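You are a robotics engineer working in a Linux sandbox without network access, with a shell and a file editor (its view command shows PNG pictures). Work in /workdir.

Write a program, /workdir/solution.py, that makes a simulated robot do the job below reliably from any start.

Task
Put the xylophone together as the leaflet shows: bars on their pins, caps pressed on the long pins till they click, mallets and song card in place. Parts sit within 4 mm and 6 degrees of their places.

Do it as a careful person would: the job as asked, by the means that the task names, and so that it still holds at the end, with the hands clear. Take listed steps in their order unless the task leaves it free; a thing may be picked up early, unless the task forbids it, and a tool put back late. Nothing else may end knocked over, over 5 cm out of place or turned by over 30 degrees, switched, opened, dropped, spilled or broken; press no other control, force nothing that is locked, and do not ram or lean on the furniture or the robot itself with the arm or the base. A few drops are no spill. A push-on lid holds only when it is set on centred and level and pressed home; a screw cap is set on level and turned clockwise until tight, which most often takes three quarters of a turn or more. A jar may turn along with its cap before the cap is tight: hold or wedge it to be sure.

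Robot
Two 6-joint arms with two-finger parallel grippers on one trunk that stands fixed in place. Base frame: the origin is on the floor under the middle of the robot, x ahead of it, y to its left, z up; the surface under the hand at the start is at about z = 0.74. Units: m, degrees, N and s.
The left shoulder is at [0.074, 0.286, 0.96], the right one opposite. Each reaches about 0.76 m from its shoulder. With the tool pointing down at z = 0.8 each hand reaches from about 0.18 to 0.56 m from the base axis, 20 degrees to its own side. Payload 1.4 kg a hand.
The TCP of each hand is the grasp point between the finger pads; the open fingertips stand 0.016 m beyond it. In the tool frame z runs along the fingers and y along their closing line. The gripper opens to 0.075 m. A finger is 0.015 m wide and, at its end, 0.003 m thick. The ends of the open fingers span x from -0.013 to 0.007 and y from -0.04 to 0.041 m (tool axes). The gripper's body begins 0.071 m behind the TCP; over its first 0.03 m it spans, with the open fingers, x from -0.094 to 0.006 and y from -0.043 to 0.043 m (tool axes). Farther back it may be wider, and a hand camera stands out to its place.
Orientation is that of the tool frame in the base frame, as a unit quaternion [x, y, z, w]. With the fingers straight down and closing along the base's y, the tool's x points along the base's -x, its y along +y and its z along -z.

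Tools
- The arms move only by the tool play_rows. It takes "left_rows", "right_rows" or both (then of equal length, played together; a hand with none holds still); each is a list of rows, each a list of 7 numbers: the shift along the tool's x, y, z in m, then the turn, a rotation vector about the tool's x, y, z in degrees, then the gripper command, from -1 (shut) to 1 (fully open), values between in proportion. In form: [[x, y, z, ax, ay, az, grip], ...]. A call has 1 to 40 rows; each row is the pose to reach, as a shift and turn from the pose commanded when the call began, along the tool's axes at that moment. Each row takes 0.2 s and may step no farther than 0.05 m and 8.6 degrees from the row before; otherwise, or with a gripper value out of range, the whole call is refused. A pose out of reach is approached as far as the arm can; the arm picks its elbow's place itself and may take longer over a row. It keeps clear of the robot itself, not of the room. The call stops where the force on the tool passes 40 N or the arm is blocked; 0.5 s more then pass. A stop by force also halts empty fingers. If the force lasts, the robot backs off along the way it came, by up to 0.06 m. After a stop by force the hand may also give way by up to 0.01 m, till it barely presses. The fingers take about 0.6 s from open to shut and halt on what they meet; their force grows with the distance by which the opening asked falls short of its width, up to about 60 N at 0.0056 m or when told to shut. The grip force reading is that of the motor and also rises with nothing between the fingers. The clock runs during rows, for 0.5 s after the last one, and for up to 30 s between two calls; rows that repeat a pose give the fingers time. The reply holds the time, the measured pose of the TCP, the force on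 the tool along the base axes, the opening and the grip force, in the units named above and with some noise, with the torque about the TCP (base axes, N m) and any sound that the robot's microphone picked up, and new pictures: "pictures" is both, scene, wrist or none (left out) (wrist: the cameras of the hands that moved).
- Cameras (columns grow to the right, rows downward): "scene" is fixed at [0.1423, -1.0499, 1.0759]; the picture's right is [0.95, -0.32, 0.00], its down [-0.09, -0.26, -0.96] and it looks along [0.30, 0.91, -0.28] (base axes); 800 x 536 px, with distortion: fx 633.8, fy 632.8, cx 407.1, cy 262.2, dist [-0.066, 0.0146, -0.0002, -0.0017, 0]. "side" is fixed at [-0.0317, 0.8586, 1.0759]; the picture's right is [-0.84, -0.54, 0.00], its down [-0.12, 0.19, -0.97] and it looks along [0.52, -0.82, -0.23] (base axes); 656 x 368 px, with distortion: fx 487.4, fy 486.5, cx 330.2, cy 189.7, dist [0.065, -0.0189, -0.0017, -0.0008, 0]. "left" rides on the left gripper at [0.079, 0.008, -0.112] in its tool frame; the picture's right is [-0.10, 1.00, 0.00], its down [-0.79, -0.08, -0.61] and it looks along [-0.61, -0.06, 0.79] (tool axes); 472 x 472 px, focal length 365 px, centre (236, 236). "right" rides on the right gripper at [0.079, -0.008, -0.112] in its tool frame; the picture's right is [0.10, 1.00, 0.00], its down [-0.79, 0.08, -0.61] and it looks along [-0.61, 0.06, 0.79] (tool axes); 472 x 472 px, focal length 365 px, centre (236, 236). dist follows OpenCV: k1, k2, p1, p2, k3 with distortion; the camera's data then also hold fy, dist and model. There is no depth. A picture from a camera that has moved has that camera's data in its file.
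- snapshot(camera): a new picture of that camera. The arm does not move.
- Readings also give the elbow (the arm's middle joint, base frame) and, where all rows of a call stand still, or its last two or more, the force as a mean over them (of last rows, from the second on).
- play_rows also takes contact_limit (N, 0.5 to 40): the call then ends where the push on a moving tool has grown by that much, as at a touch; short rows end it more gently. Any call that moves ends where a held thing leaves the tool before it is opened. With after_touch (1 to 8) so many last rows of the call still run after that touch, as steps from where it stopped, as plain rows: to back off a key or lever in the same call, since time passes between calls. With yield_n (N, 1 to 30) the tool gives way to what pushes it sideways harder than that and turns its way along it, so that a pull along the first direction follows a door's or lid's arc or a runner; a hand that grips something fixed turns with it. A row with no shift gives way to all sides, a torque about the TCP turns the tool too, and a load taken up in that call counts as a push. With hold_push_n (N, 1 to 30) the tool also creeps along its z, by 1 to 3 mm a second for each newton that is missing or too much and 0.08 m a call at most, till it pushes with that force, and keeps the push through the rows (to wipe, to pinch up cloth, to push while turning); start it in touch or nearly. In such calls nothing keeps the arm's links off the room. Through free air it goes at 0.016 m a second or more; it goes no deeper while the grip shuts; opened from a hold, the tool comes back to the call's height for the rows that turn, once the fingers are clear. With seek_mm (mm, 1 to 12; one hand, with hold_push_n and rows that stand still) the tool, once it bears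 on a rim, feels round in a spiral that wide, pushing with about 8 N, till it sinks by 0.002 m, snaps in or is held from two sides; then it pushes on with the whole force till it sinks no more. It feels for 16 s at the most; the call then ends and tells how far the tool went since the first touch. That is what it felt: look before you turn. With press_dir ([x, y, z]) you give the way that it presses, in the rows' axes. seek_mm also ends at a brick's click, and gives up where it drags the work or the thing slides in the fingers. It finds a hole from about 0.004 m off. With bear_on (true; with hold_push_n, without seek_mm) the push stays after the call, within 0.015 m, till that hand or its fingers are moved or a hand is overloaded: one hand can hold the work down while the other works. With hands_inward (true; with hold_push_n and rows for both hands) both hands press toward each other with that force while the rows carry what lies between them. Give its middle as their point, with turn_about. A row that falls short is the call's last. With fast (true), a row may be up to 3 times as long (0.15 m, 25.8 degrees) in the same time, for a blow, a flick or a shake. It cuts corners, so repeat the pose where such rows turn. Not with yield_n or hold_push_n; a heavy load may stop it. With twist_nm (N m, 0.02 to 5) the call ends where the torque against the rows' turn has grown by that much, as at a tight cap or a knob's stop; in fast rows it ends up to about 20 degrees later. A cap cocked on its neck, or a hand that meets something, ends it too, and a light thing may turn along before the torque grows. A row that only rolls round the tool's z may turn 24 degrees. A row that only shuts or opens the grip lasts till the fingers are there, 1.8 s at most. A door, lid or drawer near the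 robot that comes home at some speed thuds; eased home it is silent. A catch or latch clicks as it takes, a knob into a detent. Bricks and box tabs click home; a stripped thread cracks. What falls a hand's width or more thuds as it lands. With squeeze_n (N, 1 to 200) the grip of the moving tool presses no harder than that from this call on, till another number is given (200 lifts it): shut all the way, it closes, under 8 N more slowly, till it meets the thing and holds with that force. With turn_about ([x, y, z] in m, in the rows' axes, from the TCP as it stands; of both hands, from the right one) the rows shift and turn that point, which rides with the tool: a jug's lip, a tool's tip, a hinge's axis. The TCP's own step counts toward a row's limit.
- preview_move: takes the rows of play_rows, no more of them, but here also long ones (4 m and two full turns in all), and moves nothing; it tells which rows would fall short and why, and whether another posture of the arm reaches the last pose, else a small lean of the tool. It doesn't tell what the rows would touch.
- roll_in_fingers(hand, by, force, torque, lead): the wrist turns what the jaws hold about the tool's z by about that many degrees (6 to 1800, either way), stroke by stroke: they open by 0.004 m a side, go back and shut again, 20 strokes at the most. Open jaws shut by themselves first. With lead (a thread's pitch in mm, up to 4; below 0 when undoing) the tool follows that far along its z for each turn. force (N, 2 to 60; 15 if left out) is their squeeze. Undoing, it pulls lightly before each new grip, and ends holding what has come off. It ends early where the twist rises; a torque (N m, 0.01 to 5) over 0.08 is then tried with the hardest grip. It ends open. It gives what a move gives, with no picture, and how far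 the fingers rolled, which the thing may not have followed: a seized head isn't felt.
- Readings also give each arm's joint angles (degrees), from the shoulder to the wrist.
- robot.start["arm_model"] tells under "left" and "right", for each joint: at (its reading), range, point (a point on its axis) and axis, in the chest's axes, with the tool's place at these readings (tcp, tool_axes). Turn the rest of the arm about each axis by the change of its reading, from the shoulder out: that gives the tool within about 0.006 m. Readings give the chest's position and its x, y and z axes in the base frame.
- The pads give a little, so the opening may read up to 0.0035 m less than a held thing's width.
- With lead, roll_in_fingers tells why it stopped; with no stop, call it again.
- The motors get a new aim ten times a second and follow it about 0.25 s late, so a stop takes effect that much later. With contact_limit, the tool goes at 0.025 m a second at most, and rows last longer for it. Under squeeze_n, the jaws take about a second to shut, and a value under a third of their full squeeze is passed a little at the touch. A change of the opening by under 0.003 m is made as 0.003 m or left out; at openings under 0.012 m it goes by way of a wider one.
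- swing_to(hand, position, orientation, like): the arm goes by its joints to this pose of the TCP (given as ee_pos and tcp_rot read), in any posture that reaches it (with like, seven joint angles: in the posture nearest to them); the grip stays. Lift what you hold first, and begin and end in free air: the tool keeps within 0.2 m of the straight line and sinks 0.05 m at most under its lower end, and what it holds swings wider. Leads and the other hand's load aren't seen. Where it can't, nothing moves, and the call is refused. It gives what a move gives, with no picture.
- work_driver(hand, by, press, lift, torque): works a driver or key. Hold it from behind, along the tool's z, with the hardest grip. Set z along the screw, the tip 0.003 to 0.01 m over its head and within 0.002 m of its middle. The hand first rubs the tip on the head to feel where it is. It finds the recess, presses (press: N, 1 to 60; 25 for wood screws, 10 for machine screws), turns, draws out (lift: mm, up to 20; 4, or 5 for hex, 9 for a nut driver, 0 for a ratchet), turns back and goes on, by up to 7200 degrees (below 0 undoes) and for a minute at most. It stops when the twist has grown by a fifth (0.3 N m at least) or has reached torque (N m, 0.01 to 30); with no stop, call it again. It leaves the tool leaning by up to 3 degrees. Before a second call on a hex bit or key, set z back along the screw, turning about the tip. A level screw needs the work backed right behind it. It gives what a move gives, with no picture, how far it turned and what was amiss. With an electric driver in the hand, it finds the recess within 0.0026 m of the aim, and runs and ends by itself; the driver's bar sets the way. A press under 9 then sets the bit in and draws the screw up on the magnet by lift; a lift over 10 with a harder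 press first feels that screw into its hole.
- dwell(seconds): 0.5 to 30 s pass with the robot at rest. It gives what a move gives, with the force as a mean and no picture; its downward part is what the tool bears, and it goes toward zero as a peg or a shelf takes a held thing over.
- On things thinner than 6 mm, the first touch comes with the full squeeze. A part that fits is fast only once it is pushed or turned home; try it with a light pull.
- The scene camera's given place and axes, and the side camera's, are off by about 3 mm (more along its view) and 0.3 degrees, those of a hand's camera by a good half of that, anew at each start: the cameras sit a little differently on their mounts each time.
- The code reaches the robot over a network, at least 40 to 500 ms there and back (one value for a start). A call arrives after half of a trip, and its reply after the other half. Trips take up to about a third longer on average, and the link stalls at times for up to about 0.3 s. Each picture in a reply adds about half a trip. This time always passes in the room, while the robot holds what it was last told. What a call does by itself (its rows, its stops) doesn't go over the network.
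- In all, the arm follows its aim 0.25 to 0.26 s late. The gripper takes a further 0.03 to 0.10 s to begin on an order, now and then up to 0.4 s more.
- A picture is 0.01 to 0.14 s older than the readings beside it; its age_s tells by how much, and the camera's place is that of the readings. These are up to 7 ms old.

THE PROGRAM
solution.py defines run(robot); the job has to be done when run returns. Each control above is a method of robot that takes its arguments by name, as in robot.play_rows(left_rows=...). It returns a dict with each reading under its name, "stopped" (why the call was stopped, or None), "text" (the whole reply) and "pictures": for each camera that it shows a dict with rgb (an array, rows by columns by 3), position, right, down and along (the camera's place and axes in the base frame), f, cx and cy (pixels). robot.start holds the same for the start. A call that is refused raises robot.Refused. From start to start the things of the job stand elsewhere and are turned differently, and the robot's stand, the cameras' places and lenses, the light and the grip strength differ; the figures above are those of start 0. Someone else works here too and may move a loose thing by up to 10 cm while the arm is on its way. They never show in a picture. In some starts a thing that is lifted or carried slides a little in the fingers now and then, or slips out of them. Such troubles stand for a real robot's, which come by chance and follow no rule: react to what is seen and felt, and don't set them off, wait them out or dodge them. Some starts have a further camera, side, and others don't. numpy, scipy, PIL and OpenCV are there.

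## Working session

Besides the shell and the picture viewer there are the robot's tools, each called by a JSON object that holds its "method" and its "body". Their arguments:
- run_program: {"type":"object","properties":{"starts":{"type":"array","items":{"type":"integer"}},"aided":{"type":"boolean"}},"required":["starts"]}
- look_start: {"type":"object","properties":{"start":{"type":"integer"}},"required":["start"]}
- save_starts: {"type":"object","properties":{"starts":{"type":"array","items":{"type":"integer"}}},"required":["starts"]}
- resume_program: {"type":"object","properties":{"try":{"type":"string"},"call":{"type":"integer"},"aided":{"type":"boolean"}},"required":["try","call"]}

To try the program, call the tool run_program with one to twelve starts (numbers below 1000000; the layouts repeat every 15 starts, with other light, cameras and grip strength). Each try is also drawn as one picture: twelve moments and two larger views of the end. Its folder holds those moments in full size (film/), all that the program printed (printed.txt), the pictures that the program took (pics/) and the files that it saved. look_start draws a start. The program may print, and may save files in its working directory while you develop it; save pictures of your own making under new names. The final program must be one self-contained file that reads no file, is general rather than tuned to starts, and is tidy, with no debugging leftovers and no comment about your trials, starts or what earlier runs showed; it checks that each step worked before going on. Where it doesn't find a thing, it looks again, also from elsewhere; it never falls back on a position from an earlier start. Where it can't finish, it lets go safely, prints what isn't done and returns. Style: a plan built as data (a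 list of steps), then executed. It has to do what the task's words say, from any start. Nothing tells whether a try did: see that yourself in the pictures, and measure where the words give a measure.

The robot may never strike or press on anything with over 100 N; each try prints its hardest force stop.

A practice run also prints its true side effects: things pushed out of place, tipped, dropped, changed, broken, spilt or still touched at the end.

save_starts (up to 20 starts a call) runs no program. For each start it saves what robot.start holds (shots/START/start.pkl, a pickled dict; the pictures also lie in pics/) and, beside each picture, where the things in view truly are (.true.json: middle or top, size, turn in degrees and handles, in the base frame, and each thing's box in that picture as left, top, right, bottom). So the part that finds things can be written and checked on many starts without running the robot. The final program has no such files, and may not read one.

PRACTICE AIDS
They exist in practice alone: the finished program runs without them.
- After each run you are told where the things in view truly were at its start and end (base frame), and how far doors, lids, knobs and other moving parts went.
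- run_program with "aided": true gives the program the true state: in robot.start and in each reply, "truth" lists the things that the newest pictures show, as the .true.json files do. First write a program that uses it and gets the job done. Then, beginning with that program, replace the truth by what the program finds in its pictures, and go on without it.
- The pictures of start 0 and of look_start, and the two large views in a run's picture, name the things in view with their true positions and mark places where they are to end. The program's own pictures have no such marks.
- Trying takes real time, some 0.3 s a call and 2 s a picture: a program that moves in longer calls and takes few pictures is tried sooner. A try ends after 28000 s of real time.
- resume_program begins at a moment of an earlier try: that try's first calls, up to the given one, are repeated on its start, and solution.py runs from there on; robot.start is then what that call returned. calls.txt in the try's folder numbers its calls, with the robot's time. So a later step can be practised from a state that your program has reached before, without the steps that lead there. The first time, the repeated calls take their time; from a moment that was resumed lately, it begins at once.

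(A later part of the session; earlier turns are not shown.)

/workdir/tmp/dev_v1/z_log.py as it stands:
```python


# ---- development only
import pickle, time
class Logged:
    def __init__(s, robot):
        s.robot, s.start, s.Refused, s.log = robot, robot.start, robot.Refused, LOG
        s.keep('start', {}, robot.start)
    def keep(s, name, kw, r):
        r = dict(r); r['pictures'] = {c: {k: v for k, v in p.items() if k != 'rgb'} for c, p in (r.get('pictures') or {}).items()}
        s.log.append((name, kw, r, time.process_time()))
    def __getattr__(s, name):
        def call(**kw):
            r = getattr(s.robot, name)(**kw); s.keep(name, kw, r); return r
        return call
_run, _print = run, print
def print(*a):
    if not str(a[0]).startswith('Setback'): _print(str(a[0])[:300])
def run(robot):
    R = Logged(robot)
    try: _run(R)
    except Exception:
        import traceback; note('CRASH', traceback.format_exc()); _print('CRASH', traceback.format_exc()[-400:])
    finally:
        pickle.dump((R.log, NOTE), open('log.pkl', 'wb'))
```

```bash
cd /workdir; sed -n 216,430p dev/g_skills.py; cat dev/h_run.py dev/y_note.py dev/z_log.py dev/build.sh
```

```text
                break
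            arm.poise(T, arm.hold[:3, 3], 0.0006, turn_tolerance)
        arm.lower(arm.landing(T, arm.hold[:3, 3])[0][1] + 0.5, 1)
        return F

    def insert(self, arm, base, seat):
        """Lowers the thing in the hand into its seat on the base, gently at first. Gives the base's pose as seen."""
        thing, F, depth = arm.held, levelled(base.T), ENTRY[arm.held.kind]
        self.travel(arm, arm.raised(F @ seat @ inv(arm.hold), depth + 0.025))
        look = arm.look()
        self.sight_held(arm, look, F @ seat)
        F = self.sight_base(base, look, F)
        for along, across in NUDGES:
            arm.glide(shifted(F @ seat, UP * (depth + 0.007)) @ inv(arm.hold), step=0.005)
            heading = unit(-arm.T[:3, 0] * (1, 1, 0))
            nudge = 0.001 * (along * heading + across * np.cross(UP, heading))
            F = self.line_up(arm, base, F, seat, nudge)
            note('lowered', mm(inv(F @ seat) @ arm.T @ arm.hold))
            for height, force in ((depth - 0.007, 1.5), (0, 3)):
                arm.glide(shifted(F @ seat, UP * height + nudge) @ inv(arm.hold), (0, 0, -force), step=0.003, rest=2)
                lack = (inv(F @ seat) @ arm.T @ arm.hold)[2, 3]
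                note('TRY', thing.name, (along, across), force, mm(inv(F @ seat) @ arm.T @ arm.hold))
                if lack > max(height + 0.0035, 0.0055):
                    break
            else:
                return F
            note('MISS', thing.name); arm.look()  # dev
            arm.glide(shifted(arm.T, UP * (depth + 0.007 - lack)), step=0.004, rest=0)
        raise Setback(f"the {thing.name} does not go into its seat")

    def press_home(self, arm, T):
        """Presses the cap in the hand down, harder and harder, till it clicks."""
        with suppress(Setback):
            for force in PRESSES:
                if "snap" not in arm.heard:
                    arm.glide(T @ inv(arm.hold), (0, 0, -force), step=0.003, rest=2)
                    note('press', force, arm.heard, mm(inv(T) @ arm.T @ arm.hold))
        if "snap" not in arm.heard:
            raise Setback(f"the {arm.held.name} does not click")

    def seat(self, move):
        """Puts the thing in the hand into its place on the frame."""
        arm, thing, frame = move.arm, move.thing, self.scene.frame
        seat, arm.heard = inv(frame.T) @ move.goal, ""
        F = self.insert(arm, frame, seat)
        if thing.kind == "cap":
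            self.press_home(arm, F @ seat)
        thing.seat = seat
        self.scene.place(frame, levelled(F))
        self.release(arm)

    def draw(self, stroke):
        """Draws a thing nearer with the shut fingertips."""
        arm, thing, before, self.move = stroke.arm, stroke.thing, stroke.thing.T, stroke
        note('STROKE', thing.name, arm.hand, 'hook' if stroke.hooked else 'press', thing.T[:3, 3], round(yaw_of(thing.T)), '->', stroke.path[-1][:3, 3], round(yaw_of(stroke.path[-1])))
        self.use(arm)
        arm.grip = -1.0
        self.travel(arm, arm.raised(stroke.poses[0], 0.045))
        self.sight(thing, arm.look())
        poses, press = [shifted(T, (thing.T - before)[:3, 3]) for T in stroke.poses], 2.5 if stroke.hooked else 4.5
        arm.glide(shifted(poses[0], UP * 0.02), rest=0)
        arm.glide(shifted(poses[0], UP * 0.004), step=0.004)
        arm.glide(poses[0], (0, 0, -press), step=0.002)
        note('down', mm(inv(poses[0]) @ arm.T), (arm.T - poses[0])[:3, 3])
        thing.T = stroke.path[-1]
        thing.lose()
        for before, T in zip(poses, poses[1:]):
            arm.glide(T, press * (0.7 * unit((T - before)[:3, 3]) - UP), step=0.005, rest=0)
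        note('end', (arm.T - poses[-1])[:3, 3])
        arm.rise(0.05)
        self.find(thing)

    def tow(self, move):
        """Slides the frame over the table, and finds it again."""
        arm, frame = move.arm, move.thing
        self.grasp(move)
        goal = move.goal @ inv(arm.hold)
        pull = 6 * unit((goal - arm.T)[:3, 3] * (1, 1, 0))
        for _ in range(3):
            arm.glide(goal, pull, np.cross((move.goal - goal)[:3, 3], pull) * UP)
            lag = (goal - arm.T)[:3, 3] * (1, 1, 0)
            note('towed', pull, mm(inv(move.goal) @ arm.T @ arm.hold))
            if lag @ unit(pull) < 0.008:
                break
            pull += 150 * lag
        self.scene.place(frame, levelled(arm.T @ arm.hold))
        frame.lose()
        self.release(arm)
        if not self.find(frame) or norm((frame.T - move.goal)[:2, 3]) > 0.03:
            raise Setback("the frame did not come along")
        note('frame now', mm(inv(move.goal) @ frame.T))

    def make_way(self, wishes):
        """Makes one move toward one of these wishes. Tells whether there was one."""
        move = self.planner.next_move(wishes)
        if isinstance(move, Stroke):
            self.draw(move)
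        elif move:
            self.take(move)
            self.put(move.arm, move.goal)
        return move is not None

    # After a setback

    def back_off(self):
        """Lets go of what is not to be lifted or has slipped out, and lifts the hand clear."""
        arm, scene = self.busy, self.scene
        thing = arm.held
        if thing:
            arm.set_grip(0)
        if thing and (thing is scene.frame or thing.seat is not None or not arm.grips(thing)):
            if thing.seat is None:
                scene.place(thing, levelled(arm.T @ arm.hold))
                thing.lose()
                note('LET GO', thing.name, (arm.T @ arm.hold)[:3, 3], arm.opening)
            arm.held = None
            arm.set_grip(arm.opening + 0.016)
        if arm.T[2, 3] < TABLE + 0.11:
            arm.rise(0.05)

    def empty_hands(self):
        scene = self.scene
        for arm in self.arms:
            if arm.held is scene.card:
                self.insert(arm, scene.stand, flat(0, 0, 180 * (arm.T[:3, 0] @ scene.stand.T[:3, 0] > 0), 0.006))
                self.release(arm)
            elif arm.held:
                self.put(arm, self.planner.set_down(arm))

    def recover(self, thorough):
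        """Gets the hands free and finds what is lost. To be thorough, it looks over the whole table again."""
        scene = self.scene
        self.planner.shunned += [self.move] * (self.move is not None)
        self.move = None
        if self.busy:
            self.back_off()
        if thorough:
            scene.locate_all(self.sweep())
        for thing in scene.known():
            if thing.lost and not self.find(thing) and thing is scene.frame:
                raise Setback("the frame is nowhere to be seen")
        self.empty_hands()

    # The steps of the plan

    def survey(self):
        for arm in self.arms[::-1]:
            arm.swing(arm.angles(PARK[arm.hand]))
        looks, scene = self.sweep(), self.scene
        scene.sketch(self.arms, looks)
        if scene.frame.lost:
            raise Setback("the frame is nowhere to be seen")
        for arm in self.arms:
            looks += self.look_at(arm, scene.frame.T[:3, 3], (0.27, 0.34, 0.42), 6)
        scene.calibrate_finely(self.arms, looks)
        scene.locate_all(looks)
        note('missing', [t.name for t in scene.things if t.lost])

    def settle_frame(self):
        """Clears a way and slides the frame to where the arms reach its free places. Tells whether it had to."""
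        scene, planner, frame = self.scene, self.planner, self.scene.frame
        path = planner.best_home()
        note('HOME', frame.T[:3, 3], round(yaw_of(frame.T)), path[-1][:3, 3])
        if len(path) == 1:
            return False
        way = np.any([footprint(frame, 0.018, T) for T in path], 0)
        planner.home, planner.reserved = path[-1], way
        try:
            for _ in range(20):
                lying = [t for t in scene.known() if t.loose and (footprint(t) & way & ~footprint(frame, 0.018)).any()]
                if not self.make_way([(thing, planner.goal_of(thing)) for thing in lying]):
                    break
        finally:
            planner.home, planner.reserved = None, np.zeros_like(way)
        move = not lying and planner.tow(path[-1])
        if not move:
            raise Setback("there is no way to slide the frame")
        self.tow(move)
        return True

    def install(self, kind, place):
        """Brings a part of this kind to the place with this number, and checks that it sits there."""
        planner = self.planner
        parts = [t for t in self.scene.parts if t.kind == kind and (kind != "bar" or t.index == place)]
        for _ in range(14):
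            for part in parts:
                if part.seat is not None and norm((part.seat - seat_of(part, place))[:3, 3]) < 0.01:
                    return kind == "cap" or self.inspect(part)
            free = [t for t in parts if t.seat is None]
            if all(t.lost for t in free) and not self.find(free[0]):
                raise Setback(f"the {free[0].name} is nowhere to be seen")
            wishes = [(t, planner.goal_of(t, place)) for t in free if not t.lost]
            moves = [planner.carry(t, goal) for t, goal in wishes if not planner.lying_on(t)]
            if any(moves):
                move = min(filter(None, moves), key=lambda move: move.cost)
                self.take(move)
                self.seat(move)
            elif not self.make_way(wishes) and not self.settle_frame():
                break
        raise Setback(f"there is no way to bring a {kind} to its place")

    def withdraw(self):
        if self.busy:
            self.back_off()
        self.empty_hands()
        self.use(None)


# ----------------------------------------------------------------------------- the plan

PLAN = ([("look over the table", Worker.survey, ()), ("bring the frame within reach", Worker.settle_frame, ())]
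        + [(f"put the {colour} bar on its pins", Worker.install, ("bar", i)) for i, colour in enumerate(COLOURS)]
        + [(f"press a cap on the {colour} bar's long pin", Worker.install, ("cap", i)) for i, colour in enumerate(COLOURS)]
        + [(f"lay the {which} mallet in its cradles", Worker.install, ("mallet", i)) for i, which in enumerate(("first", "second"))]
        + [("stand the song card in its slot", Worker.install, ("card", 0))])
TRIES = 9


def carry_out(worker, robot, words, skill, arguments):
    """Tries a step till it works, and tells whether it did."""
    worker.planner.shunned = []
    for attempt in range(TRIES):
        try:
            if attempt:
                worker.recover(thorough=attempt % 3 == 0)
            skill(worker, *arguments)
            return True
        except (Setback, robot.Refused) as setback:
            note('SETBACK', words, setback)
            print(f"Setback: {setback}.")
    return False


def run(robot):
    worker, steps = Worker(robot), list(PLAN)
    while steps and carry_out(worker, robot, *steps[0]):
        save_state(worker, steps[0][0])  # dev
        steps.pop(0)
    save_state(worker, 'end')  # dev
    carry_out(worker, robot, "take the hands away", Worker.withdraw, ())
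    print("Not done: " + "; ".join(words for words, _, _ in steps) + "." if steps else "The xylophone is put together.")

LOG, NOTE = [], []
def note(*a):
    a = [str(x) if isinstance(x, Exception) else x for x in a]; NOTE.append((len(LOG) - 1, *a))
    if LOG and a[0] != 'state':
        with open('notes.txt', 'a') as f: f.write(f'{len(LOG) - 1} ' + ' '.join(map(str, a)) + '\n')
np.set_printoptions(precision=4, suppress=True, linewidth=170)
def save_state(w, tag='', *more):
    import pickle, copy
    robot = w.arms[0].robot
    for a in w.arms: a.robot = None
    note('saved', tag, round(max(a.reply.get('clock', 0) for a in w.arms)))
    d = {'arms': [{k: v for k, v in a.__dict__.items() if k not in ('reply', 'held')} | {'held': a.held and a.held.name} for a in w.arms],
         'things': {t.name: (t.T, t.seat, t.lost) for t in w.scene.things}, 'busy': w.busy and w.busy.hand, 'extra': {k: v for k, v in w.__dict__.items() if k not in ('arms', 'scene', 'planner', 'busy', 'move')}}
    pickle.dump(d, open(f'state_{len(LOG) - 1}.pkl', 'wb'))
    for a in w.arms: a.robot = robot
def load_state(w, d):
    robot = w.arms[0].robot; by = {t.name: t for t in w.scene.things}
    for a, v in zip(w.arms, d['arms']):
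        a.__dict__.update(v); a.robot = robot; a.held = by.get(v['held'])
        if d['busy'] == a.hand: w.busy = a
    for n, v in d['things'].items(): by[n].T, by[n].seat, by[n].lost = v[0], v[1], v[2] if isinstance(v[2], bool) else v[0] is None
    w.__dict__.update(d['extra'])
def resume(robot, path):
    import pickle
    w = Worker(robot); load_state(w, pickle.load(open('/workdir/runs/' + path + '.pkl', 'rb'))); return w


# ---- development only
import pickle, time, gzip
class Logged:
    def __init__(s, robot):
        s.robot, s.start, s.Refused, s.log = robot, robot.start, robot.Refused, LOG
        s.keep('start', {}, robot.start)
    def keep(s, name, kw, r):
        r = dict(r); r['pictures'] = {c: {k: v for k, v in p.items() if k != 'rgb'} for c, p in (r.get('pictures') or {}).items()}
        t = r.get('text', ''); r['text'] = '\n'.join(l for l in t.split('\n') if not l.startswith(('left_', 'right_', 'chest', 'clock')) and 'joints allow' not in l)
        kw = {k: np.float32(v) if k.endswith('_rows') else v for k, v in kw.items()}
        s.log.append((name, kw, r, time.process_time()))
        if r.get('stopped') or (r.get('heard') and r['heard'] != 'snap'): note('EVENT', r.get('stopped'), r.get('heard'))
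    def __getattr__(s, name):
        def call(**kw):
            r = getattr(s.robot, name)(**kw); s.keep(name, kw, r); return r
        return call
_run, _print, _fit = run, print, fit_thing
def print(*a):
    if not str(a[0]).startswith('Setback'): _print(str(a[0])[:100])
def fit_thing(look, thing, T, spread, reaches=(10, 5, 3), others=(), by_colour=True):
    if reaches in ((14, 7, 4, 3), (10, 5, 3, 2)) or thing.kind == 'cap' and reaches == (3, 2):
        NOTE.append((len(LOG) - 1, 'fit', thing.name, T, spread, {o.name: o.T for o in others}, look.camera, look.q, look.slack))
    return _fit(look, thing, T, spread, reaches, others, by_colour)
def run(robot):
    R = Logged(robot)
    try: _run(R)
    except Exception:
        import traceback; note('CRASH', traceback.format_exc()); _print('CRASH', traceback.format_exc()[-300:])
    finally:
        with gzip.open('log.pkl.gz', 'wb') as f: pickle.dump((R.log, NOTE), f)
#!/bin/sh
# usage: build.sh [extra files] ; lib.py = library + note()
cd /workdir/dev; cat $(ls [a-h]_*.py) y_note.py > lib.py; cat lib.py "$@" > ../solution.py
```

```bash
cd /workdir; cat dev/u.py; cat tmp/sb.sh; cat tmp/d1.py; sh tmp/sb.sh 012 150
```

```text
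import sys; sys.path.insert(0,'/workdir/dev')
import pickle, json, glob, cv2, numpy as np
np.set_printoptions(precision=4,suppress=True,linewidth=170)
def start(s): return pickle.load(open(f'/workdir/shots/{s}/start.pkl','rb'))
def truth(s):
    T={}
    for f in glob.glob(f'/workdir/shots/{s}/pics/*.true.json'):
        for t in json.load(open(f))['things']: T[(t['name'],tuple(t['centre']))]=t
    return list(T.values())
def zoom(im,k): return cv2.resize(im,None,fx=k,fy=k,interpolation=cv2.INTER_CUBIC if k>1 else cv2.INTER_AREA)
def sheet(ims,n,path='/workdir/tmp/a.png',rgb=True):
    H=max(i.shape[0] for i in ims);W=max(i.shape[1] for i in ims); m=(len(ims)+n-1)//n
    o=np.zeros((m*H,n*W,3),np.uint8)
    for j,i in enumerate(ims):
        if i.ndim==2: i=np.dstack([i]*3)
        o[j//n*H:j//n*H+i.shape[0], j%n*W:j%n*W+i.shape[1]]=i
    cv2.imwrite(path,o[...,::-1] if rgb else o)

import os
def load(run,rgb=True):
    d=f'/workdir/runs/{run}'; import gzip; L,N=pickle.load(gzip.open(d+'/log.pkl.gz') if os.path.exists(d+'/log.pkl.gz') else open(d+'/log.pkl','rb'))
    fs={c:sorted(glob.glob(f'{d}/pics/*_{c}.png'),key=lambda f:int(os.path.basename(f).split('_')[0])) for c in('left','right','scene','side')}
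    for name,kw,r,t in L:
        for c,p in r['pictures'].items():
            p['file']=fs[c].pop(0) if fs[c] else None
            if rgb and p['file']: p['rgb']=cv2.imread(p['file'])[...,::-1].copy()
    return L,N
RUN=lambda s: f'{5 if s<12 else 6:03d}_start{s}'
def survey(s,run=None):
    import lib
    L,N=load(run or RUN(s)); arms={h:lib.ArmModel(h) for h in lib.SIDE}; looks=[]; prev={}
    for n,k,r,t in L:
        for h,a in arms.items():
            q=np.delete(r[h+'_joint angles'],2)
            a.slack=np.clip(a.slack+(q-prev.get(h,q))/.5,-1,1); prev[h]=q
            if n!='start' and h in r['pictures']: looks.append(lib.Look(a,r['pictures'][h],r[h+'_opening']))
    return arms,looks
def topdraw(sc,looks,k=2,extra=()):
    import lib
    tot=np.zeros(lib.GRID_SHAPE+(3,)); W=np.full(lib.GRID_SHAPE,1e-3)
    for l in looks:
        r,rgb,w=lib.from_above(l,.008); w=w**3/1e3; tot[r]+=rgb*w[...,None]; W[r]+=w
    o=zoom(np.clip(tot/W[...,None],0,255).astype(np.uint8),k)
    for t in sc.known():
        for b in t.boxes[:1 if t.name=='leaflet' else 99]:
            p=((lib.apply(t.T,b.corners)[:,:2]-lib.GRID_ORIGIN)/lib.CELL+.5)*k-.5
            cv2.polylines(o,[cv2.convexHull(np.round(p*16).astype(np.int32))],True,(0,0,0) if t.kind!='cap' else (255,0,0),1,cv2.LINE_AA,4)
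    return np.ascontiguousarray(o.transpose(1,0,2)[::-1,::-1])
def tru(s):
    import lib
    T={}; 
    for t in truth(s):
        c=t['centre']; n=t['name']
        if 'bar' in n: T[lib.COLOURS[round((.15-t['size'][1])/.007)]+' bar']=lib.flat(c[0],c[1],t['yaw']+90)
        elif 'frame' in n: T['frame']=lib.flat(c[0],c[1],t['yaw'])
        else: T.setdefault(n,[]).append(t)
    return T
def show(fits,k=1,im=None):
    import lib
    look=fits[0].look; o=zoom(np.clip(look.rgb,0,255).astype(np.uint8),k) if im is None else im
    for f in fits:
        P,tg,n,e,miss,sw=f.debug; uv=look.pixels(lib.apply(f.in_camera,P))
        for p,t,m,ee in zip(uv,tg,miss,e):
            c=lambda p:tuple(np.round(((p+.5)*k-.5)*16).astype(int).tolist())
            cv2.circle(o,c(t),14,(0,255,0) if abs(m)<1.3 else (255,0,255),-1,cv2.LINE_AA,4)
            cv2.circle(o,c(p),8,(0,0,255),-1,cv2.LINE_AA,4)
    return o
class Dummy:
    def __init__(s,st=0): s.start=start(st)
def world(s):
    import lib
    E,P,G=pickle.load(open(f'/workdir/tmp/sc{s}.pkl','rb')); sc=lib.Scene(); rb=Dummy(s); arms=[lib.Arm(rb,h) for h in lib.SIDE]
    for a in arms: a.errors,a.balance=E[a.hand]
    for t in sc.things: t.T=P[t.name]; t.lost=t.T is None
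    return sc,arms
def pics(run):
    L,N=load(run); return {i:(c,p) for i,(n,k,r,t) in enumerate(L) for c,p in r['pictures'].items() if n!='start'},L,N
def crop(im,c,h,k,label=None):
    im=cv2.copyMakeBorder(im,300,300,300,300,0); x,y=int(round(c[0]))+300,int(round(c[1]))+300
    o=zoom(im[y-h:y+h,x-h:x+h],k).copy()
    if label is not None: cv2.putText(o,str(label),(4,16),0,.55,(255,255,0),1,cv2.LINE_AA)
    return o
def restore(run,call=None):
    import lib
    fs=sorted(glob.glob(f'/workdir/runs/{run}/state_*.pkl'),key=lambda f:int(f.split('_')[-1][:-4]))
    f=[f for f in fs if call is None or int(f.split('_')[-1][:-4])<=call][-1]
    w=lib.Worker(Dummy(0)); lib.load_state(w,pickle.load(open(f,'rb'))); return w
def looks_of(run,w):
    import lib
    L,N=load(run); out={}
    for i,(n,k,r,t) in enumerate(L):
        for a in w.arms:
            if a.hand+'_ee_pos' in r: a.read(r)
            if n!='start' and a.hand in r['pictures']: out[i]=lib.Look(a,r['pictures'][a.hand],a.opening)
    return out,L,N
def line(o,look,Z,pts,k,col=(0,255,255),closed=False,off=(0,0)):
    import lib
    uv=(look.pixels(lib.apply(Z,pts))-off+.5)*k-.5
    cv2.polylines(o,[np.round(uv*16).astype(np.int32)],closed,col,1,cv2.LINE_AA,4)
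def snaps(run):
    d=f'/workdir/runs/{run}'; calls=[int(l.split()[0]) for l in open(d+'/calls.txt') if 'snapshot' in l]
    fs=sorted([f for f in glob.glob(d+'/pics/*.png') if not os.path.basename(f).startswith('000')],key=lambda f:int(os.path.basename(f).split('_')[0]))
    out={}
    for c,f in zip(calls,fs):
        p=json.load(open(f[:-3]+'json')); p['rgb']=cv2.imread(f)[...,::-1].copy(); out[c]=(f.split('_')[-1][:-4],p)
    return out
def label(im,t):
    im=np.ascontiguousarray(np.clip(im,0,255).astype(np.uint8)); cv2.putText(im,str(t),(4,16),0,.55,(255,0,255),2,cv2.LINE_AA); return im
def overlay(look,thing,T,k,o=None,col=(0,255,255)):
    import lib
    o=zoom(np.clip(look.rgb,0,255).astype(np.uint8),k) if o is None else o
    for ol in thing.outlines+thing.details:
        _,uv,_=lib.project_outline(look,ol,lib.inv(look.camera)@T)
        for p in uv: cv2.circle(o,tuple(np.round(((p+.5)*k-.5)*16).astype(int).tolist()),10,col,-1,cv2.LINE_AA,4)
    return o
cd /workdir/runs; for d in $1*; do echo "== $d"; grep "SETBACK\|CRASH\|EVENT\|SLID\|UNSEEN\|NOT FOUND\|LET GO\|by sweep\|missing \['" $d/notes.txt | sed -E 's/SETBACK (put the [a-z]+ bar on its pins|press a cap on the [a-z]+ bar.s long pin|lay the [a-z]+ mallet in its cradles|stand the song card in its slot|bring the frame within reach)/!/' | cut -c1-${2:-110} | awk '{k=$0; sub(/^[0-9]+ /,"",k); if(k==p){n++; next} if(n)printf " (+%d)",n; n=0; p=k; printf "%s%s",(NR>1?" | ":""),$0} END{if(n)printf " (+%d)",n; print ""}'; echo "   misses: $(grep MISS $d/notes.txt | awk '{print $3 $4}' | sed -E 's/cap[0-9]/cap/; s/[a-z]+bar/bar/' | sort | uniq -c | tr -s ' \n' ' ')"; done
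import sys; sys.path.insert(0,'/workdir/dev')
from u import *
S=snaps(sys.argv[1]); a,b=int(sys.argv[2]),int(sys.argv[3]); z=float(sys.argv[4]) if len(sys.argv)>4 else .55
ks=[k for k in S if a<=k<=b]; print(ks)
sheet([zoom(label(S[k][1]['rgb'],k),z) for k in ks[:28]],int(1900/(472*z)))
== 012_start45
353 SLID mallet 2 | 662 SLID cap 7 | 853 SLID mallet 2 (+1) | 935 ! the song card does not lie right in its seat
   misses:  6 bar 1 mallet2 
== 012_start46
210 ! the mallet 1 is not where it was | 465 SLID cap 8 | 663 SLID mallet 1 | 717 ! the frame is not where it was
   misses: 
== 012_start47
498 ! the cap 3 is not where it was | 643 SLID cap 6 | 710 SLID mallet 2 | 733 SLID mallet 1 (+1) | 757 ! the mallet 1 does not lie right in its seat | 772 SLID mallet 1
   misses: 
== 012_start48
148 SLID mallet 1 | 355 ! there is no way to bring a bar to its place (+8)
   misses: 
== 012_start49
174 ! the yellow bar is not where it was | 269 ! the mallet 2 has shifted | 351 ! the pink bar has shifted | 645 SLID mallet 1 | 672 ! the mallet 1 does not lie right in its seat | 680 SLID mallet 1 | 708 ! the mallet 1 does not lie right in its seat | 755 SLID mallet 2 | 848 ! the mallet 2 does not go into its seat | 869 SLID mallet 2 (+2) | 967 ! the mallet 2 does not go into its seat | 994 SLID mallet 2 | 1007 ! the mallet 2 does not lie right in its seat | 1129 NOT FOUND mallet 2 False [] (+1) | 1185 ! the mallet 2 is nowhere to be seen | 1241 NOT FOUND mallet 2 False [] | 1241 ! the mallet 2 is nowhere to be seen | 1297 NOT FOUND mallet 2 False [] | 1297 ! the mallet 2 is nowhere to be seen | 1409 NOT FOUND mallet 2 False [] | 1409 ! the mallet 2 is nowhere to be seen | 1465 NOT FOUND mallet 2 False [] | 1465 ! the mallet 2 is nowhere to be seen | 1521 NOT FOUND mallet 2 False [] | 1521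 ! the mallet 2 is nowhere to be seen
   misses:  16 mallet2 
== 012_start50
89 ! the cap 7 is not where it was | 495 SLID cap 6 | 577 SLID cap 2 | 632 SLID cap 5 | 666 SLID mallet 2
   misses: 
== 012_start51
451 SLID cap 7 | 485 SLID cap 5 | 513 SLID cap 1 | 588 ! the frame is not where it was (+2) | 783 NOT FOUND cap 4 False [] | 798 SLID cap 2 (+1) | 810 ! the cap 2 has slid too far in the fingers | 909 found by sweep cap 4 [0.6793 0.078  0.7403] [107] | 930 ! the cap 4 is not where it was (+8)
   misses: 
== 012_start52
415 EVENT stopped in row 3 (left hand): the force on the tool passed its limit at 40 N (the readings are from after the stop); the commanded pose is n | 415 ! the left arm was stopped: stopped in row 3 (left hand): the force on the tool passed its limit at 40 N (the readings are from after the stop); t | 597 SLID purple bar (+1) | 745 SLID cap 7 | 773 ! the cap 7 does not click | 793 SLID cap 4 | 820 SLID cap 2 | 854 SLID cap 1 | 881 SLID cap 8 | 1004 SLID cap 6 (+1) | 1109 SLID mallet 2 | 1153 SLID song card | 1185 ! the song card does not lie right in its seat | 1198 SLID song card (+1)
   misses:  6 bar 1 cap 
== 012_start53
162 ! the mallet 2 is not where it was | 172 ! the mallet 2 has shifted | 200 EVENT stopped in row 1 (right hand): the held thing left the tool; the commanded pose is now the measured one None | 200 ! the right arm was stopped: stopped in row 1 (right hand): the held thing left the tool; the commanded pose is now the measured one | 201 LET GO orange bar [ 0.6689 -0.275   0.786 ] 0.0 | 439 SLID mallet 2 | 482 ! the fingers missed the purple bar | 593 SLID pink bar (+2) | 993 SLID mallet 2 (+1) | 1039 SLID mallet 1
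   misses:  5 bar 
== 012_start54
113 SLID cap 1 | 171 SLID mallet 2 (+1) | 492 ! the blue bar is not where it was | 694 SLID cap 2 | 778 SLID cap 3 | 778 ! the cap 3 has slid too far in the fingers | 805 SLID cap 3 | 995 ! the song card does not lie right in its seat (+1) | 1126 SLID song card | 1126 ! the frame is not where it was | 1260 NOT FOUND song card [0.5668 0.0424 0.7728] [] | 1352 found by sweep song card [0.5524 0.636  0.7465] [52] | 1354 ! the song card is not where it was | 1417 found by sweep song card [0.5464 0.6373 0.7465] [35] | 1419 ! the song card is not where it was | 1482 found by sweep song card [0.5515 0.6365 0.7466] [55] | 1484 ! the song card is not where it was (+1) | 1606 found by sweep song card [0.551  0.6358 0.7461] [35] | 1608 ! the song card is not where it was | 1671 found by sweep song card [0.5511 0.6358 0.7462] [40] | 1673 ! the song card is not where it was
   misses:  2 songcard 
== 012_start55
164 EVENT stopped in row 1 (left hand): the held thing left the tool; the commanded pose is now the measured one None | 164 ! the left arm was stopped: stopped in row 1 (left hand): the held thing left the tool; the commanded pose is now the measured one | 165 LET GO red bar [0.6452 0.6081 0.785 ] 0.0 | 194 ! the red bar is not where it was | 593 SLID cap 2 | 641 SLID cap 8 | 867 SLID cap 4 | 900 ! the mallet 1 is not where it was | 964 ! the right arm finds no free path | 965 ! the right arm cannot reach there (+5) | 994 SLID mallet 2 | 998 ! the frame is not where it was | 1011 ! the right arm finds no free path | 1012 SETBACK take the hands away the right arm finds no free path (+8)
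   misses:  2 bar 
== 012_start56
709 SLID cap 2 | 802 SLID mallet 2 (+1) | 870 SLID mallet 1
   misses:  2 mallet2 
```

```bash
cd /workdir/runs; for s in 45 47 50 52 56; do echo "== $s"; grep -B1 SLID 012_start$s/notes.txt | grep held | cut -c1-170; done
```

```text
== 45
353 held mallet 2 15/0.60c(15/25) [ 0.1  0.6 -0.3  0.  -0.   0.1] 18/0.72c(18/25) [ 0.3  0.4 -0.8  0.2 -0.1  0.2]
662 held cap 7 66/0.82c(66/80) [-0.3 -0.8  0.6  0.1  1.4 -0.1] 74/0.93c(74/80) [-0.7 -0.7  1.1  0.3  2.5 -0.1]
853 held mallet 2 20/0.67c(20/30) [ 0.9 -0.4  0.1  0.   1.8 -0.2] 24/0.80c(24/30) [-0.6 -0.7 -1.  -0.  12.2 -1. ]
882 held mallet 2 22/0.71c(22/31) [-0.1 -0.5 -0.2  0.1  0.5  0.8] 25/0.83c(25/30) [-2.7 -0.5 -4.8  0.1 -3.4  0.8]
== 47
643 held cap 6 53/0.65c(53/81) [-0.4 -0.9  1.1 -0.1  0.9  0.1] 63/0.77c(63/82) [-1.  -1.   2.2 -0.   2.4 -0. ]
710 held mallet 2 20/0.59c(20/34) [-2.4  0.9 -0.2 -0.1  0.4 -0.5] 29/0.78c(29/37) [-1.7  1.2  1.8 -0.1  2.9 -0.8]
733 held mallet 1 16/0.76(0/0) [-1.3 -1.2 -1.  -0.1  0.1 -0.3] 17/0.89(0/0) [ 1.4 -1.1 -6.6 -0.4  1.7 -0.8]
738 held mallet 1 20/0.80c(20/25) [ 0.1 -0.1  0.3  0.   0.1  0. ] 22/0.92c(22/24) [-0.1 -0.1  0.4  0.  -0.   0. ]
772 held mallet 1 24/0.62c(24/39) [ 0.2  1.7 -0.8 -0.   1.3 -0.5] 29/0.83c(29/35) [ 0.2  0.  -0.7  0.1  1.4  0.9]
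== 50
495 held cap 6 59/0.72c(59/82) [-1.5 -0.   0.6  0.2  1.2 -0.1] 68/0.83c(68/82) [-1.5 -0.   0.8  0.4  2.6 -0.2]
577 held cap 2 51/0.64c(51/80) [-0.6 -1.1 -0.6 -0.   0.5  0. ] 61/0.76c(61/80) [-1.5 -1.3  1.3 -0.3  3.   0.2]
632 held cap 5 45/0.56c(45/81) [-0.4 -1.5  0.7  0.1  1.4 -0.1] 54/0.67c(54/81) [-0.7 -1.3  1.2 -0.3  2.6  0.1]
666 held mallet 2 24/0.69(0/0) [-1.2 -0.  -0.8 -0.   1.  -0. ] 32/0.84c(32/38) [-0.5  0.3 -1.7 -0.1  2.1 -0.6]
== 52
597 held purple bar 39/0.83(15/38) [-3.7  0.6  1.1 -0.   2.5  0.2] 44/0.94(19/38) [-3.9  0.5  1.6 -0.   2.2  0.2]
631 held purple bar 38/0.81(17/38) [-0.   0.  -0.1 -0.1  0.1 -0. ] 44/0.94(19/38) [-0.2  0.   0.3 -0.2 -0.4 -0.1]
745 held cap 7 49/0.59c(49/83) [-0.6 -0.2  0.8 -0.1 -0.2  0. ] 57/0.70c(57/81) [-1.8 -0.2  2.5 -0.3  5.6  0.1]
793 held cap 4 54/0.65c(54/83) [-0.7  0.5  0.7 -0.1  1.1  0. ] 65/0.79c(65/82) [-1.1  0.5  1.3 -0.1  4.   0. ]
820 held cap 2 53/0.65c(53/82) [-1.1 -1.8  1.   0.2  1.2 -0. ] 64/0.78c(64/82) [-1.9 -1.9  2.1  0.3  4.3 -0. ]
854 held cap 1 47/0.57c(47/82) [-0.8 -1.   0.4  0.1  1.  -0. ] 57/0.70c(57/82) [-1.1 -1.1  1.   0.2  3.5 -0. ]
881 held cap 8 55/0.66c(55/83) [ 1.4  2.3  0.1 -0.1  1.2  0.1] 65/0.78c(65/83) [ 1.1  2.3  0.5 -0.2  3.1  0.1]
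1004 held cap 6 42/0.53c(42/79) [-2.8  0.1  0.2 -0.   1.3  0. ] 52/0.66c(52/79) [-3.9  0.1  2.6 -0.1  5.1  0.1]
1019 held cap 6 47/0.58c(47/81) [-0.9  0.   0.8  0.1  1.4 -0.1] 57/0.70c(57/81) [-1.6  0.1  1.9  0.4  2.1 -0.2]
1109 held mallet 2 22/0.69c(22/32) [-3.2 -1.3 -1.1 -0.1  2.6 -0.3] 26/0.87c(26/30) [-1.1 -1.1 -0.2 -0.2  5.7 -0.7]
1153 held song card 39/0.78(5/10) [ 1.   0.4  0.2 -0.4  0.2  0.2] 42/0.89(5/5) [-2.6  0.4 -0.7 -0.4 -3.1 -0.3]
1198 held song card 24/0.59c(24/41) [-0.4 -1.9 -0.1  0.7 -0.2  0.4] 30/0.81c(30/37) [-1.4 -0.6  0.1  2.  -7.1  0.9]
1201 held song card 18/0.69(1/5) [-2.7  4.5 -0.4 -2.3 -1.1  0.4] 28/0.82(4/5) [ 0.9  3.8  3.2 -4.   6.4 -2.4]
== 56
709 held cap 2 46/0.57c(46/80) [-3.6 -0.8 -1.8 -0.   0.5 -0. ] 57/0.72c(57/79) [-0.3 -0.2 -6.6 -0.4  1.9  0.2]
802 held mallet 2 18/0.58c(18/31) [ 0.  -0.6 -0.6  0.1  0.4  0.2] 27/0.75c(27/36) [-1.5 -0.9 -5.2  0.2 -5.3  0.4]
807 held mallet 2 22/0.67c(22/33) [ 0.1 -0.  -0.2 -0.   0.2 -0.1] 30/0.91c(30/33) [ 2.1 -0.2 -5.3 -0.   2.8  0. ]
870 held mallet 1 21/0.72c(21/29) [-1.6  1.6 -0.9 -0.   0.8 -0. ] 22/0.85c(22/26) [ 0.6  0.9 -4.4 -0.   5.  -0.2]
```

```bash
cd /workdir/runs; awk '$1>=630 && $1<=780' 012_start49/notes.txt | cut -c1-170
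```

```text
630 TRY cap 2 (0, 0) 1.5 [ 0.8  0.9  1.9 -0.1 -0.5  0.2]
631 TRY cap 2 (0, 0) 3 [ 0.9  1.2 -0.1  0.1 -0.3 -0. ]
632 press 8  [ 1.3  0.8 -0.8  0.  -0.5  0. ]
633 press 13  [ 1.6  0.8 -1.2  0.  -0.6  0. ]
634 press 18  [ 1.6  0.9 -1.6 -0.1 -0.7  0.1]
635 press 23 snap [ 2.   0.3 -2.7 -0.  -0.7  0.1]
638 saved press a cap on the pink bar's long pin 1080
638 GRASP mallet 1 left [0.4199 0.0659 0.7507] tilt 8 cost 0.0 to [0.2524 0.3364 0.7698]
640 sight mallet 1 65/0.98(0/0) [ 0.2 -0.2 -0.2  0.  -0.1 -0.1]
644 shut 0.0105 [ 0.2 -1.2  0.8  0.3  0.9  0.3]
645 held mallet 1 25/0.78(0/0) [-0.2 -0.6 -1.7  0.   2.3  0.1] 29/1.00(0/0) [-0.8 -0.9 -6.3  0.  -1.   0.4]
645 SLID mallet 1
648 held mallet 1 24/0.75c(24/32) [ 0.  -0.3 -0.1 -0.  -0.   0.1] 26/0.81c(26/32) [-0.5  0.1 -2.8 -0.1 -2.3 -0.3]
648 base 23/1.00(16/24) [-0.4  0.9 -0.  -0.  -0.  -0.1]
650 held mallet 1 23/0.70c(23/33) [-0.3 -0.2  0.2  0.  -0.6  0. ] 24/0.69c(24/35) [-0.7  0.3 -0.8  0.  -1.8 -0.4]
650 base 20/1.00(20/30) [-1.1 -0.5  0.2 -0.1 -0.1  0. ]
650 line 6.06 0.21 1.68
653 held mallet 1 21/0.64c(21/33) [-0.3 -0.1  0.4 -0.  -0.6 -0.1] 18/0.62c(18/29) [-0.6 -0.6 -0.8 -0.1 -1.6  0.4]
653 base 18/1.00(20/28) [ 0.4  1.9  0.3 -0.1 -0.  -0.2]
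653 line 1.09 0.8 0.28
655 held mallet 1 22/0.69c(22/32) [-0.3 -0.3  0.3 -0.  -0.4 -0. ] 24/0.75c(24/32) [-0.6 -0.2 -0.2 -0.1 -1.2 -0. ]
655 base 19/1.00(26/35) [-0.2 -0.7 -0.4 -0.1 -0.   0.1]
655 line 0.98 0.09 0.43
659 held mallet 1 21/0.66c(21/32) [-0.3 -0.2  0.3 -0.  -0.5 -0.1] 22/0.61c(22/36) [-0.9  0.3 -1.2  0.  -2.5 -0.5]
659 base 19/1.00(20/30) [ 0.2 -0.1  0.1 -0.1 -0.  -0. ]
659 line 1.18 0.29 0.37
661 lowered [ 2.2  1.1  7.3  0.5 -0.6  0.3]
662 TRY mallet 1 (0, 0) 1.5 [ 2.8  0.8  4.2  0.3 -0.8  0.2]
663 TRY mallet 1 (0, 0) 3 [ 2.7  0.5  3.6  0.2 -0.9  0.2]
672 base 64/1.00(94/118) [ 0.5 -0.2  0.   0.1 -0.1  0.4]
672 SEATED mallet 1 72/0.87c(72/83) [ 2.9 -0.1  0.4  0.  -0.   0.4]
672 base 50/1.00(36/42) [-1.6 -1.1 -0.4 -0.1 -0.   0.4]
672 SEATED mallet 1 31/0.69c(31/45) [ 3.1  0.7 -0.2  0.  -0.  -0.1]
672 base 34/0.87(94/114) [ 1.3 -1.4  0.1  0.1 -0.1 -0.1]
672 SEATED mallet 1 49/0.59c(49/83) [3.1 1.  0.7 0.  0.  0.5]
672 SETBACK lay the first mallet in its cradles the mallet 1 does not lie right in its seat
672 GRASP mallet 1 left [0.2509 0.3344 0.7702] tilt 10 cost 0.1 to [0.254  0.3356 0.7698]
674 sight mallet 1 36/0.64c(36/56) [ 0.8 -1.2 -0.3 -0.  -0.  -0.1]
679 shut 0.0105 [ 1.2 -0.8  0.3  0.2  1.1  0. ]
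680 held mallet 1 None None 23/0.82c(23/28) [ 1.6 -0.3 -4.9 -0.   6.2  0.1]
680 SLID mallet 1
683 held mallet 1 26/0.96c(26/27) [-0.2 -0.3 -0.   0.  -0.3  0.3] 25/0.93c(25/27) [-1.3 -0.2 -2.   0.  -2.7  0.3]
683 base 24/1.00(18/21) [-0.1 -0.8  0.5 -0.  -0.   0.3]
685 held mallet 1 22/0.79c(22/28) [-0.2 -0.2 -0.   0.  -0.   0.3] 19/0.70c(19/27) [-0.7 -0.1 -1.4  0.  -1.5  0.2]
685 base 20/1.00(15/27) [ 0.4 -0.9 -0.1 -0.   0.   0.1]
685 line 5.35 0.49 2.33
695 poise 10 0.53 0.05 [-0.06  0.6   0.    0.09  0.   -0.01]
696 held mallet 1 18/0.64c(18/28) [-0.1 -0.4 -0.2  0.1 -0.   0.4] 17/0.61c(17/28) [-0.9 -0.2 -2.   0.1 -1.8  0.2]
696 base 17/1.00(19/28) [-0.5  1.5  0.  -0.1 -0.  -0.2]
696 line 0.89 0.07 0.51
697 lowered [ 0.1 -1.   9.4  0.6 -0.8  0.1]
698 TRY mallet 1 (0, 0) 1.5 [-0.3 -0.9  4.6  0.  -0.2  0. ]
699 TRY mallet 1 (0, 0) 3 [-0.4 -0.9  3.   0.  -0.1 -0.1]
708 base 60/0.98(84/119) [ 0.7  0.   0.1  0.1 -0.1  0.2]
708 SEATED mallet 1 71/0.86c(71/83) [-4.5 -1.2  0.2  0.  -0.   0.6]
708 base 51/1.00(32/41) [-1.1 -1.1 -0.4 -0.1 -0.1  0.2]
708 SEATED mallet 1 34/0.69c(34/49) [-4.4 -0.6  0.2  0.  -0.   0.6]
708 base 34/0.87(87/114) [ 1.3 -1.  -0.1  0.1 -0.1 -0.2]
708 SEATED mallet 1 55/0.66c(55/83) [-4.4 -0.4  0.6  0.   0.1  0.8]
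708 SETBACK lay the first mallet in its cradles the mallet 1 does not lie right in its seat
708 GRASP mallet 1 left [0.2583 0.3351 0.77  ] tilt 0 cost 0.1 to [0.2538 0.3352 0.7698]
710 sight mallet 1 39/0.56c(39/70) [-0.3 -1.2 -0.5  0.  -0.  -0.1]
716 shut 0.0105 [-0.9 -0.4 -0.3  0.1  0.2 -0. ]
717 held mallet 1 21/0.54c(21/39) [-0.9  0.4 -0.4  0.   0.7 -0.4] 24/0.63c(24/38) [-0.8  0.3  0.3  0.   1.7 -0.3]
720 held mallet 1 22/0.73c(22/30) [-0.9 -0.9 -1.  -0.   0.8  0.6] 24/0.62c(24/39) [-0.3  0.3  0.9 -0.   4.3 -0.2]
720 base 26/0.96(25/37) [ 0.3 -1.1 -0.1 -0.1 -0.   0.1]
722 held mallet 1 20/0.67c(20/30) [-0.9 -1.  -0.5 -0.   0.4  0.5] 16/0.55c(16/29) [-1.4 -0.9 -0.8 -0.  -4.  -0.2]
722 base 21/0.95(24/37) [-0.9 -0.9  0.5 -0.1 -0.   0.1]
722 line 3.34 0.52 1.37
725 held mallet 1 16/0.53c(16/30) [-0.9 -0.8 -1.  -0.   0.6  0.5] 21/0.55c(21/38) [-0.5  0.3 -0.5  0.   2.1 -0.3]
725 base 20/1.00(28/32) [ 0.8  2.  -0.3 -0.1 -0.  -0.3]
725 line 1.46 0.33 1.04
729 poise 4 0.48 0.03 [ 0.03  1.1   0.   -0.07  0.    0.06]
730 held mallet 1 19/0.63c(19/30) [-0.8 -0.8 -1.  -0.   0.7  0.5] 24/0.63c(24/38) [-0.5  0.3  0.4  0.   2.9 -0.3]
730 base 20/0.95(20/37) [-0.2 -0.6  0.1 -0.1 -0.   0. ]
730 line 0.68 0.03 1.05
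731 lowered [ 3.6  0.2  6.8  0.4 -1.5  0.1]
732 TRY mallet 1 (0, 0) 1.5 [-1.7 -0.5  0.6  0.   0.4 -0. ]
733 TRY mallet 1 (0, 0) 3 [-1.5 -0.4 -0.2  0.1  0.3 -0. ]
742 base 60/1.00(86/113) [ 0.5  0.2  0.2  0.1 -0.1  0.3]
742 SEATED mallet 1 72/0.87c(72/83) [-1.1 -1.5  0.3  0.  -0.   0.6]
742 base 49/1.00(32/42) [-1.4 -1.  -0.4 -0.1 -0.1  0.3]
742 SEATED mallet 1 31/0.69c(31/45) [-0.7 -0.8 -0.1  0.  -0.   0.1]
742 base 33/0.87(91/114) [ 1.4 -0.8 -0.1  0.1 -0.1 -0.2]
742 SEATED mallet 1 54/0.65c(54/83) [-1.  -0.4  0.7  0.   0.   0.7]
742 saved lay the first mallet in its cradles 1249
742 GRASP mallet 2 left [ 0.3705 -0.1583  0.7505] tilt 12 cost 0.0 to [0.5589 0.3353 0.7698]
744 sight mallet 2 63/0.90(0/0) [-0.5  1.6  0.6 -0.   0.  -0.7]
749 shut 0.0105 [-0.3  1.2  1.9 -0.1 -0.1 -0.1]
750 held mallet 2 27/0.93(0/0) [-1.3  1.4 -2.5  0.   1.6 -0.2] 26/0.93(0/0) [-1.1  1.4 -5.1  0.   3.3  0.1]
753 held mallet 2 None None None None
753 base 23/0.96(24/32) [ 0.1  0.7 -0.2 -0.  -0.1  0.1]
755 held mallet 2 18/0.60c(18/30) [-0.7  1.4 -0.9  0.   0.   0.1] 20/0.74c(20/27) [-5.   1.8 -9.3  0.  -1.8 -0.2]
755 SLID mallet 2
755 base 20/1.00(33/40) [-0.4 -0.6  0.8 -0.   0.1  0.2]
755 line 2.87 0.09 2.31
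758 held mallet 2 23/0.85c(23/27) [-0.2  0.1 -0.6  0.   0.8 -0. ] 23/0.85c(23/27) [-0.5  0.  -1.   0.   1.3  0.1]
758 base 17/1.00(33/36) [ 0.4  1.6  0.2 -0.1  0.  -0.2]
758 line 2.29 0.27 0.28
761 held mallet 2 24/0.89c(24/27) [-0.2  0.1 -0.6  0.   0.8  0. ] 21/0.78c(21/27) [-0.6  0.  -0.9  0.   1.4  0.1]
761 base 17/1.00(33/44) [-0.1 -0.2 -0.  -0.   0.   0.1]
761 line 0.54 0.03 0.26
762 lowered [ 0.8  0.9  9.7 -0.5 -1.2  0.1]
763 TRY mallet 2 (0, 0) 1.5 [ 1.   0.3  8.7 -0.3 -0.4 -0. ]
763 MISS mallet 2
767 held mallet 2 18/0.67c(18/27) [-0.2  0.1 -0.3  0.   0.5  0.1] 15/0.56c(15/27) [-0.8  0.1 -0.6  0.   0.8  0.1]
767 base 17/1.00(28/36) [ 0.1 -0.1 -0.2 -0.   0.  -0. ]
767 line 1.57 0.01 0.76
769 held mallet 2 21/0.78c(21/27) [-0.1  0.2 -0.3  0.   0.6  0. ] 18/0.67c(18/27) [-0.6 -0.  -0.7  0.   0.9  0.2]
769 base 17/1.00(29/38) [ 0.3  0.2 -0.2 -0.  -0.  -0.1]
769 line 1.09 0.13 0.72
771 held mallet 2 18/0.67c(18/27) [-0.4  0.1 -0.4  0.   0.4  0. ] 18/0.75c(18/24) [-1.8  0.3 -2.   0.1 -0.7 -0.1]
771 base 18/1.00(34/41) [-0.1 -0.6 -0.1 -0.   0.   0.1]
771 line 0.94 0.09 0.77
775 held mallet 2 18/0.67c(18/27) [-0.3  0.1 -0.4  0.   0.4  0. ] 16/0.59c(16/27) [-0.5  0.1 -0.7  0.   0.7  0.1]
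775 base 17/1.00(34/43) [-0.4  0.3 -0.1 -0.  -0.   0. ]
775 line 0.74 0.02 0.79
776 lowered [-0.8  0.3  8.9 -0.3  0.3  0. ]
777 TRY mallet 2 (0, 0) 1.5 [-0.9  0.4  7.9 -0.2  0.3  0. ]
777 MISS mallet 2
```

```bash
cd /workdir; python tmp/d1.py 012_start49 638 780 0.65
```

```text
[640, 645, 648, 650, 653, 655, 659, 668, 670, 672, 674, 680, 683, 685, 696, 704, 706, 708, 710, 717, 720, 722, 725, 730, 738, 740, 742, 744, 750, 753, 755, 758, 761, 764, 767, 769, 771, 775, 778]
```

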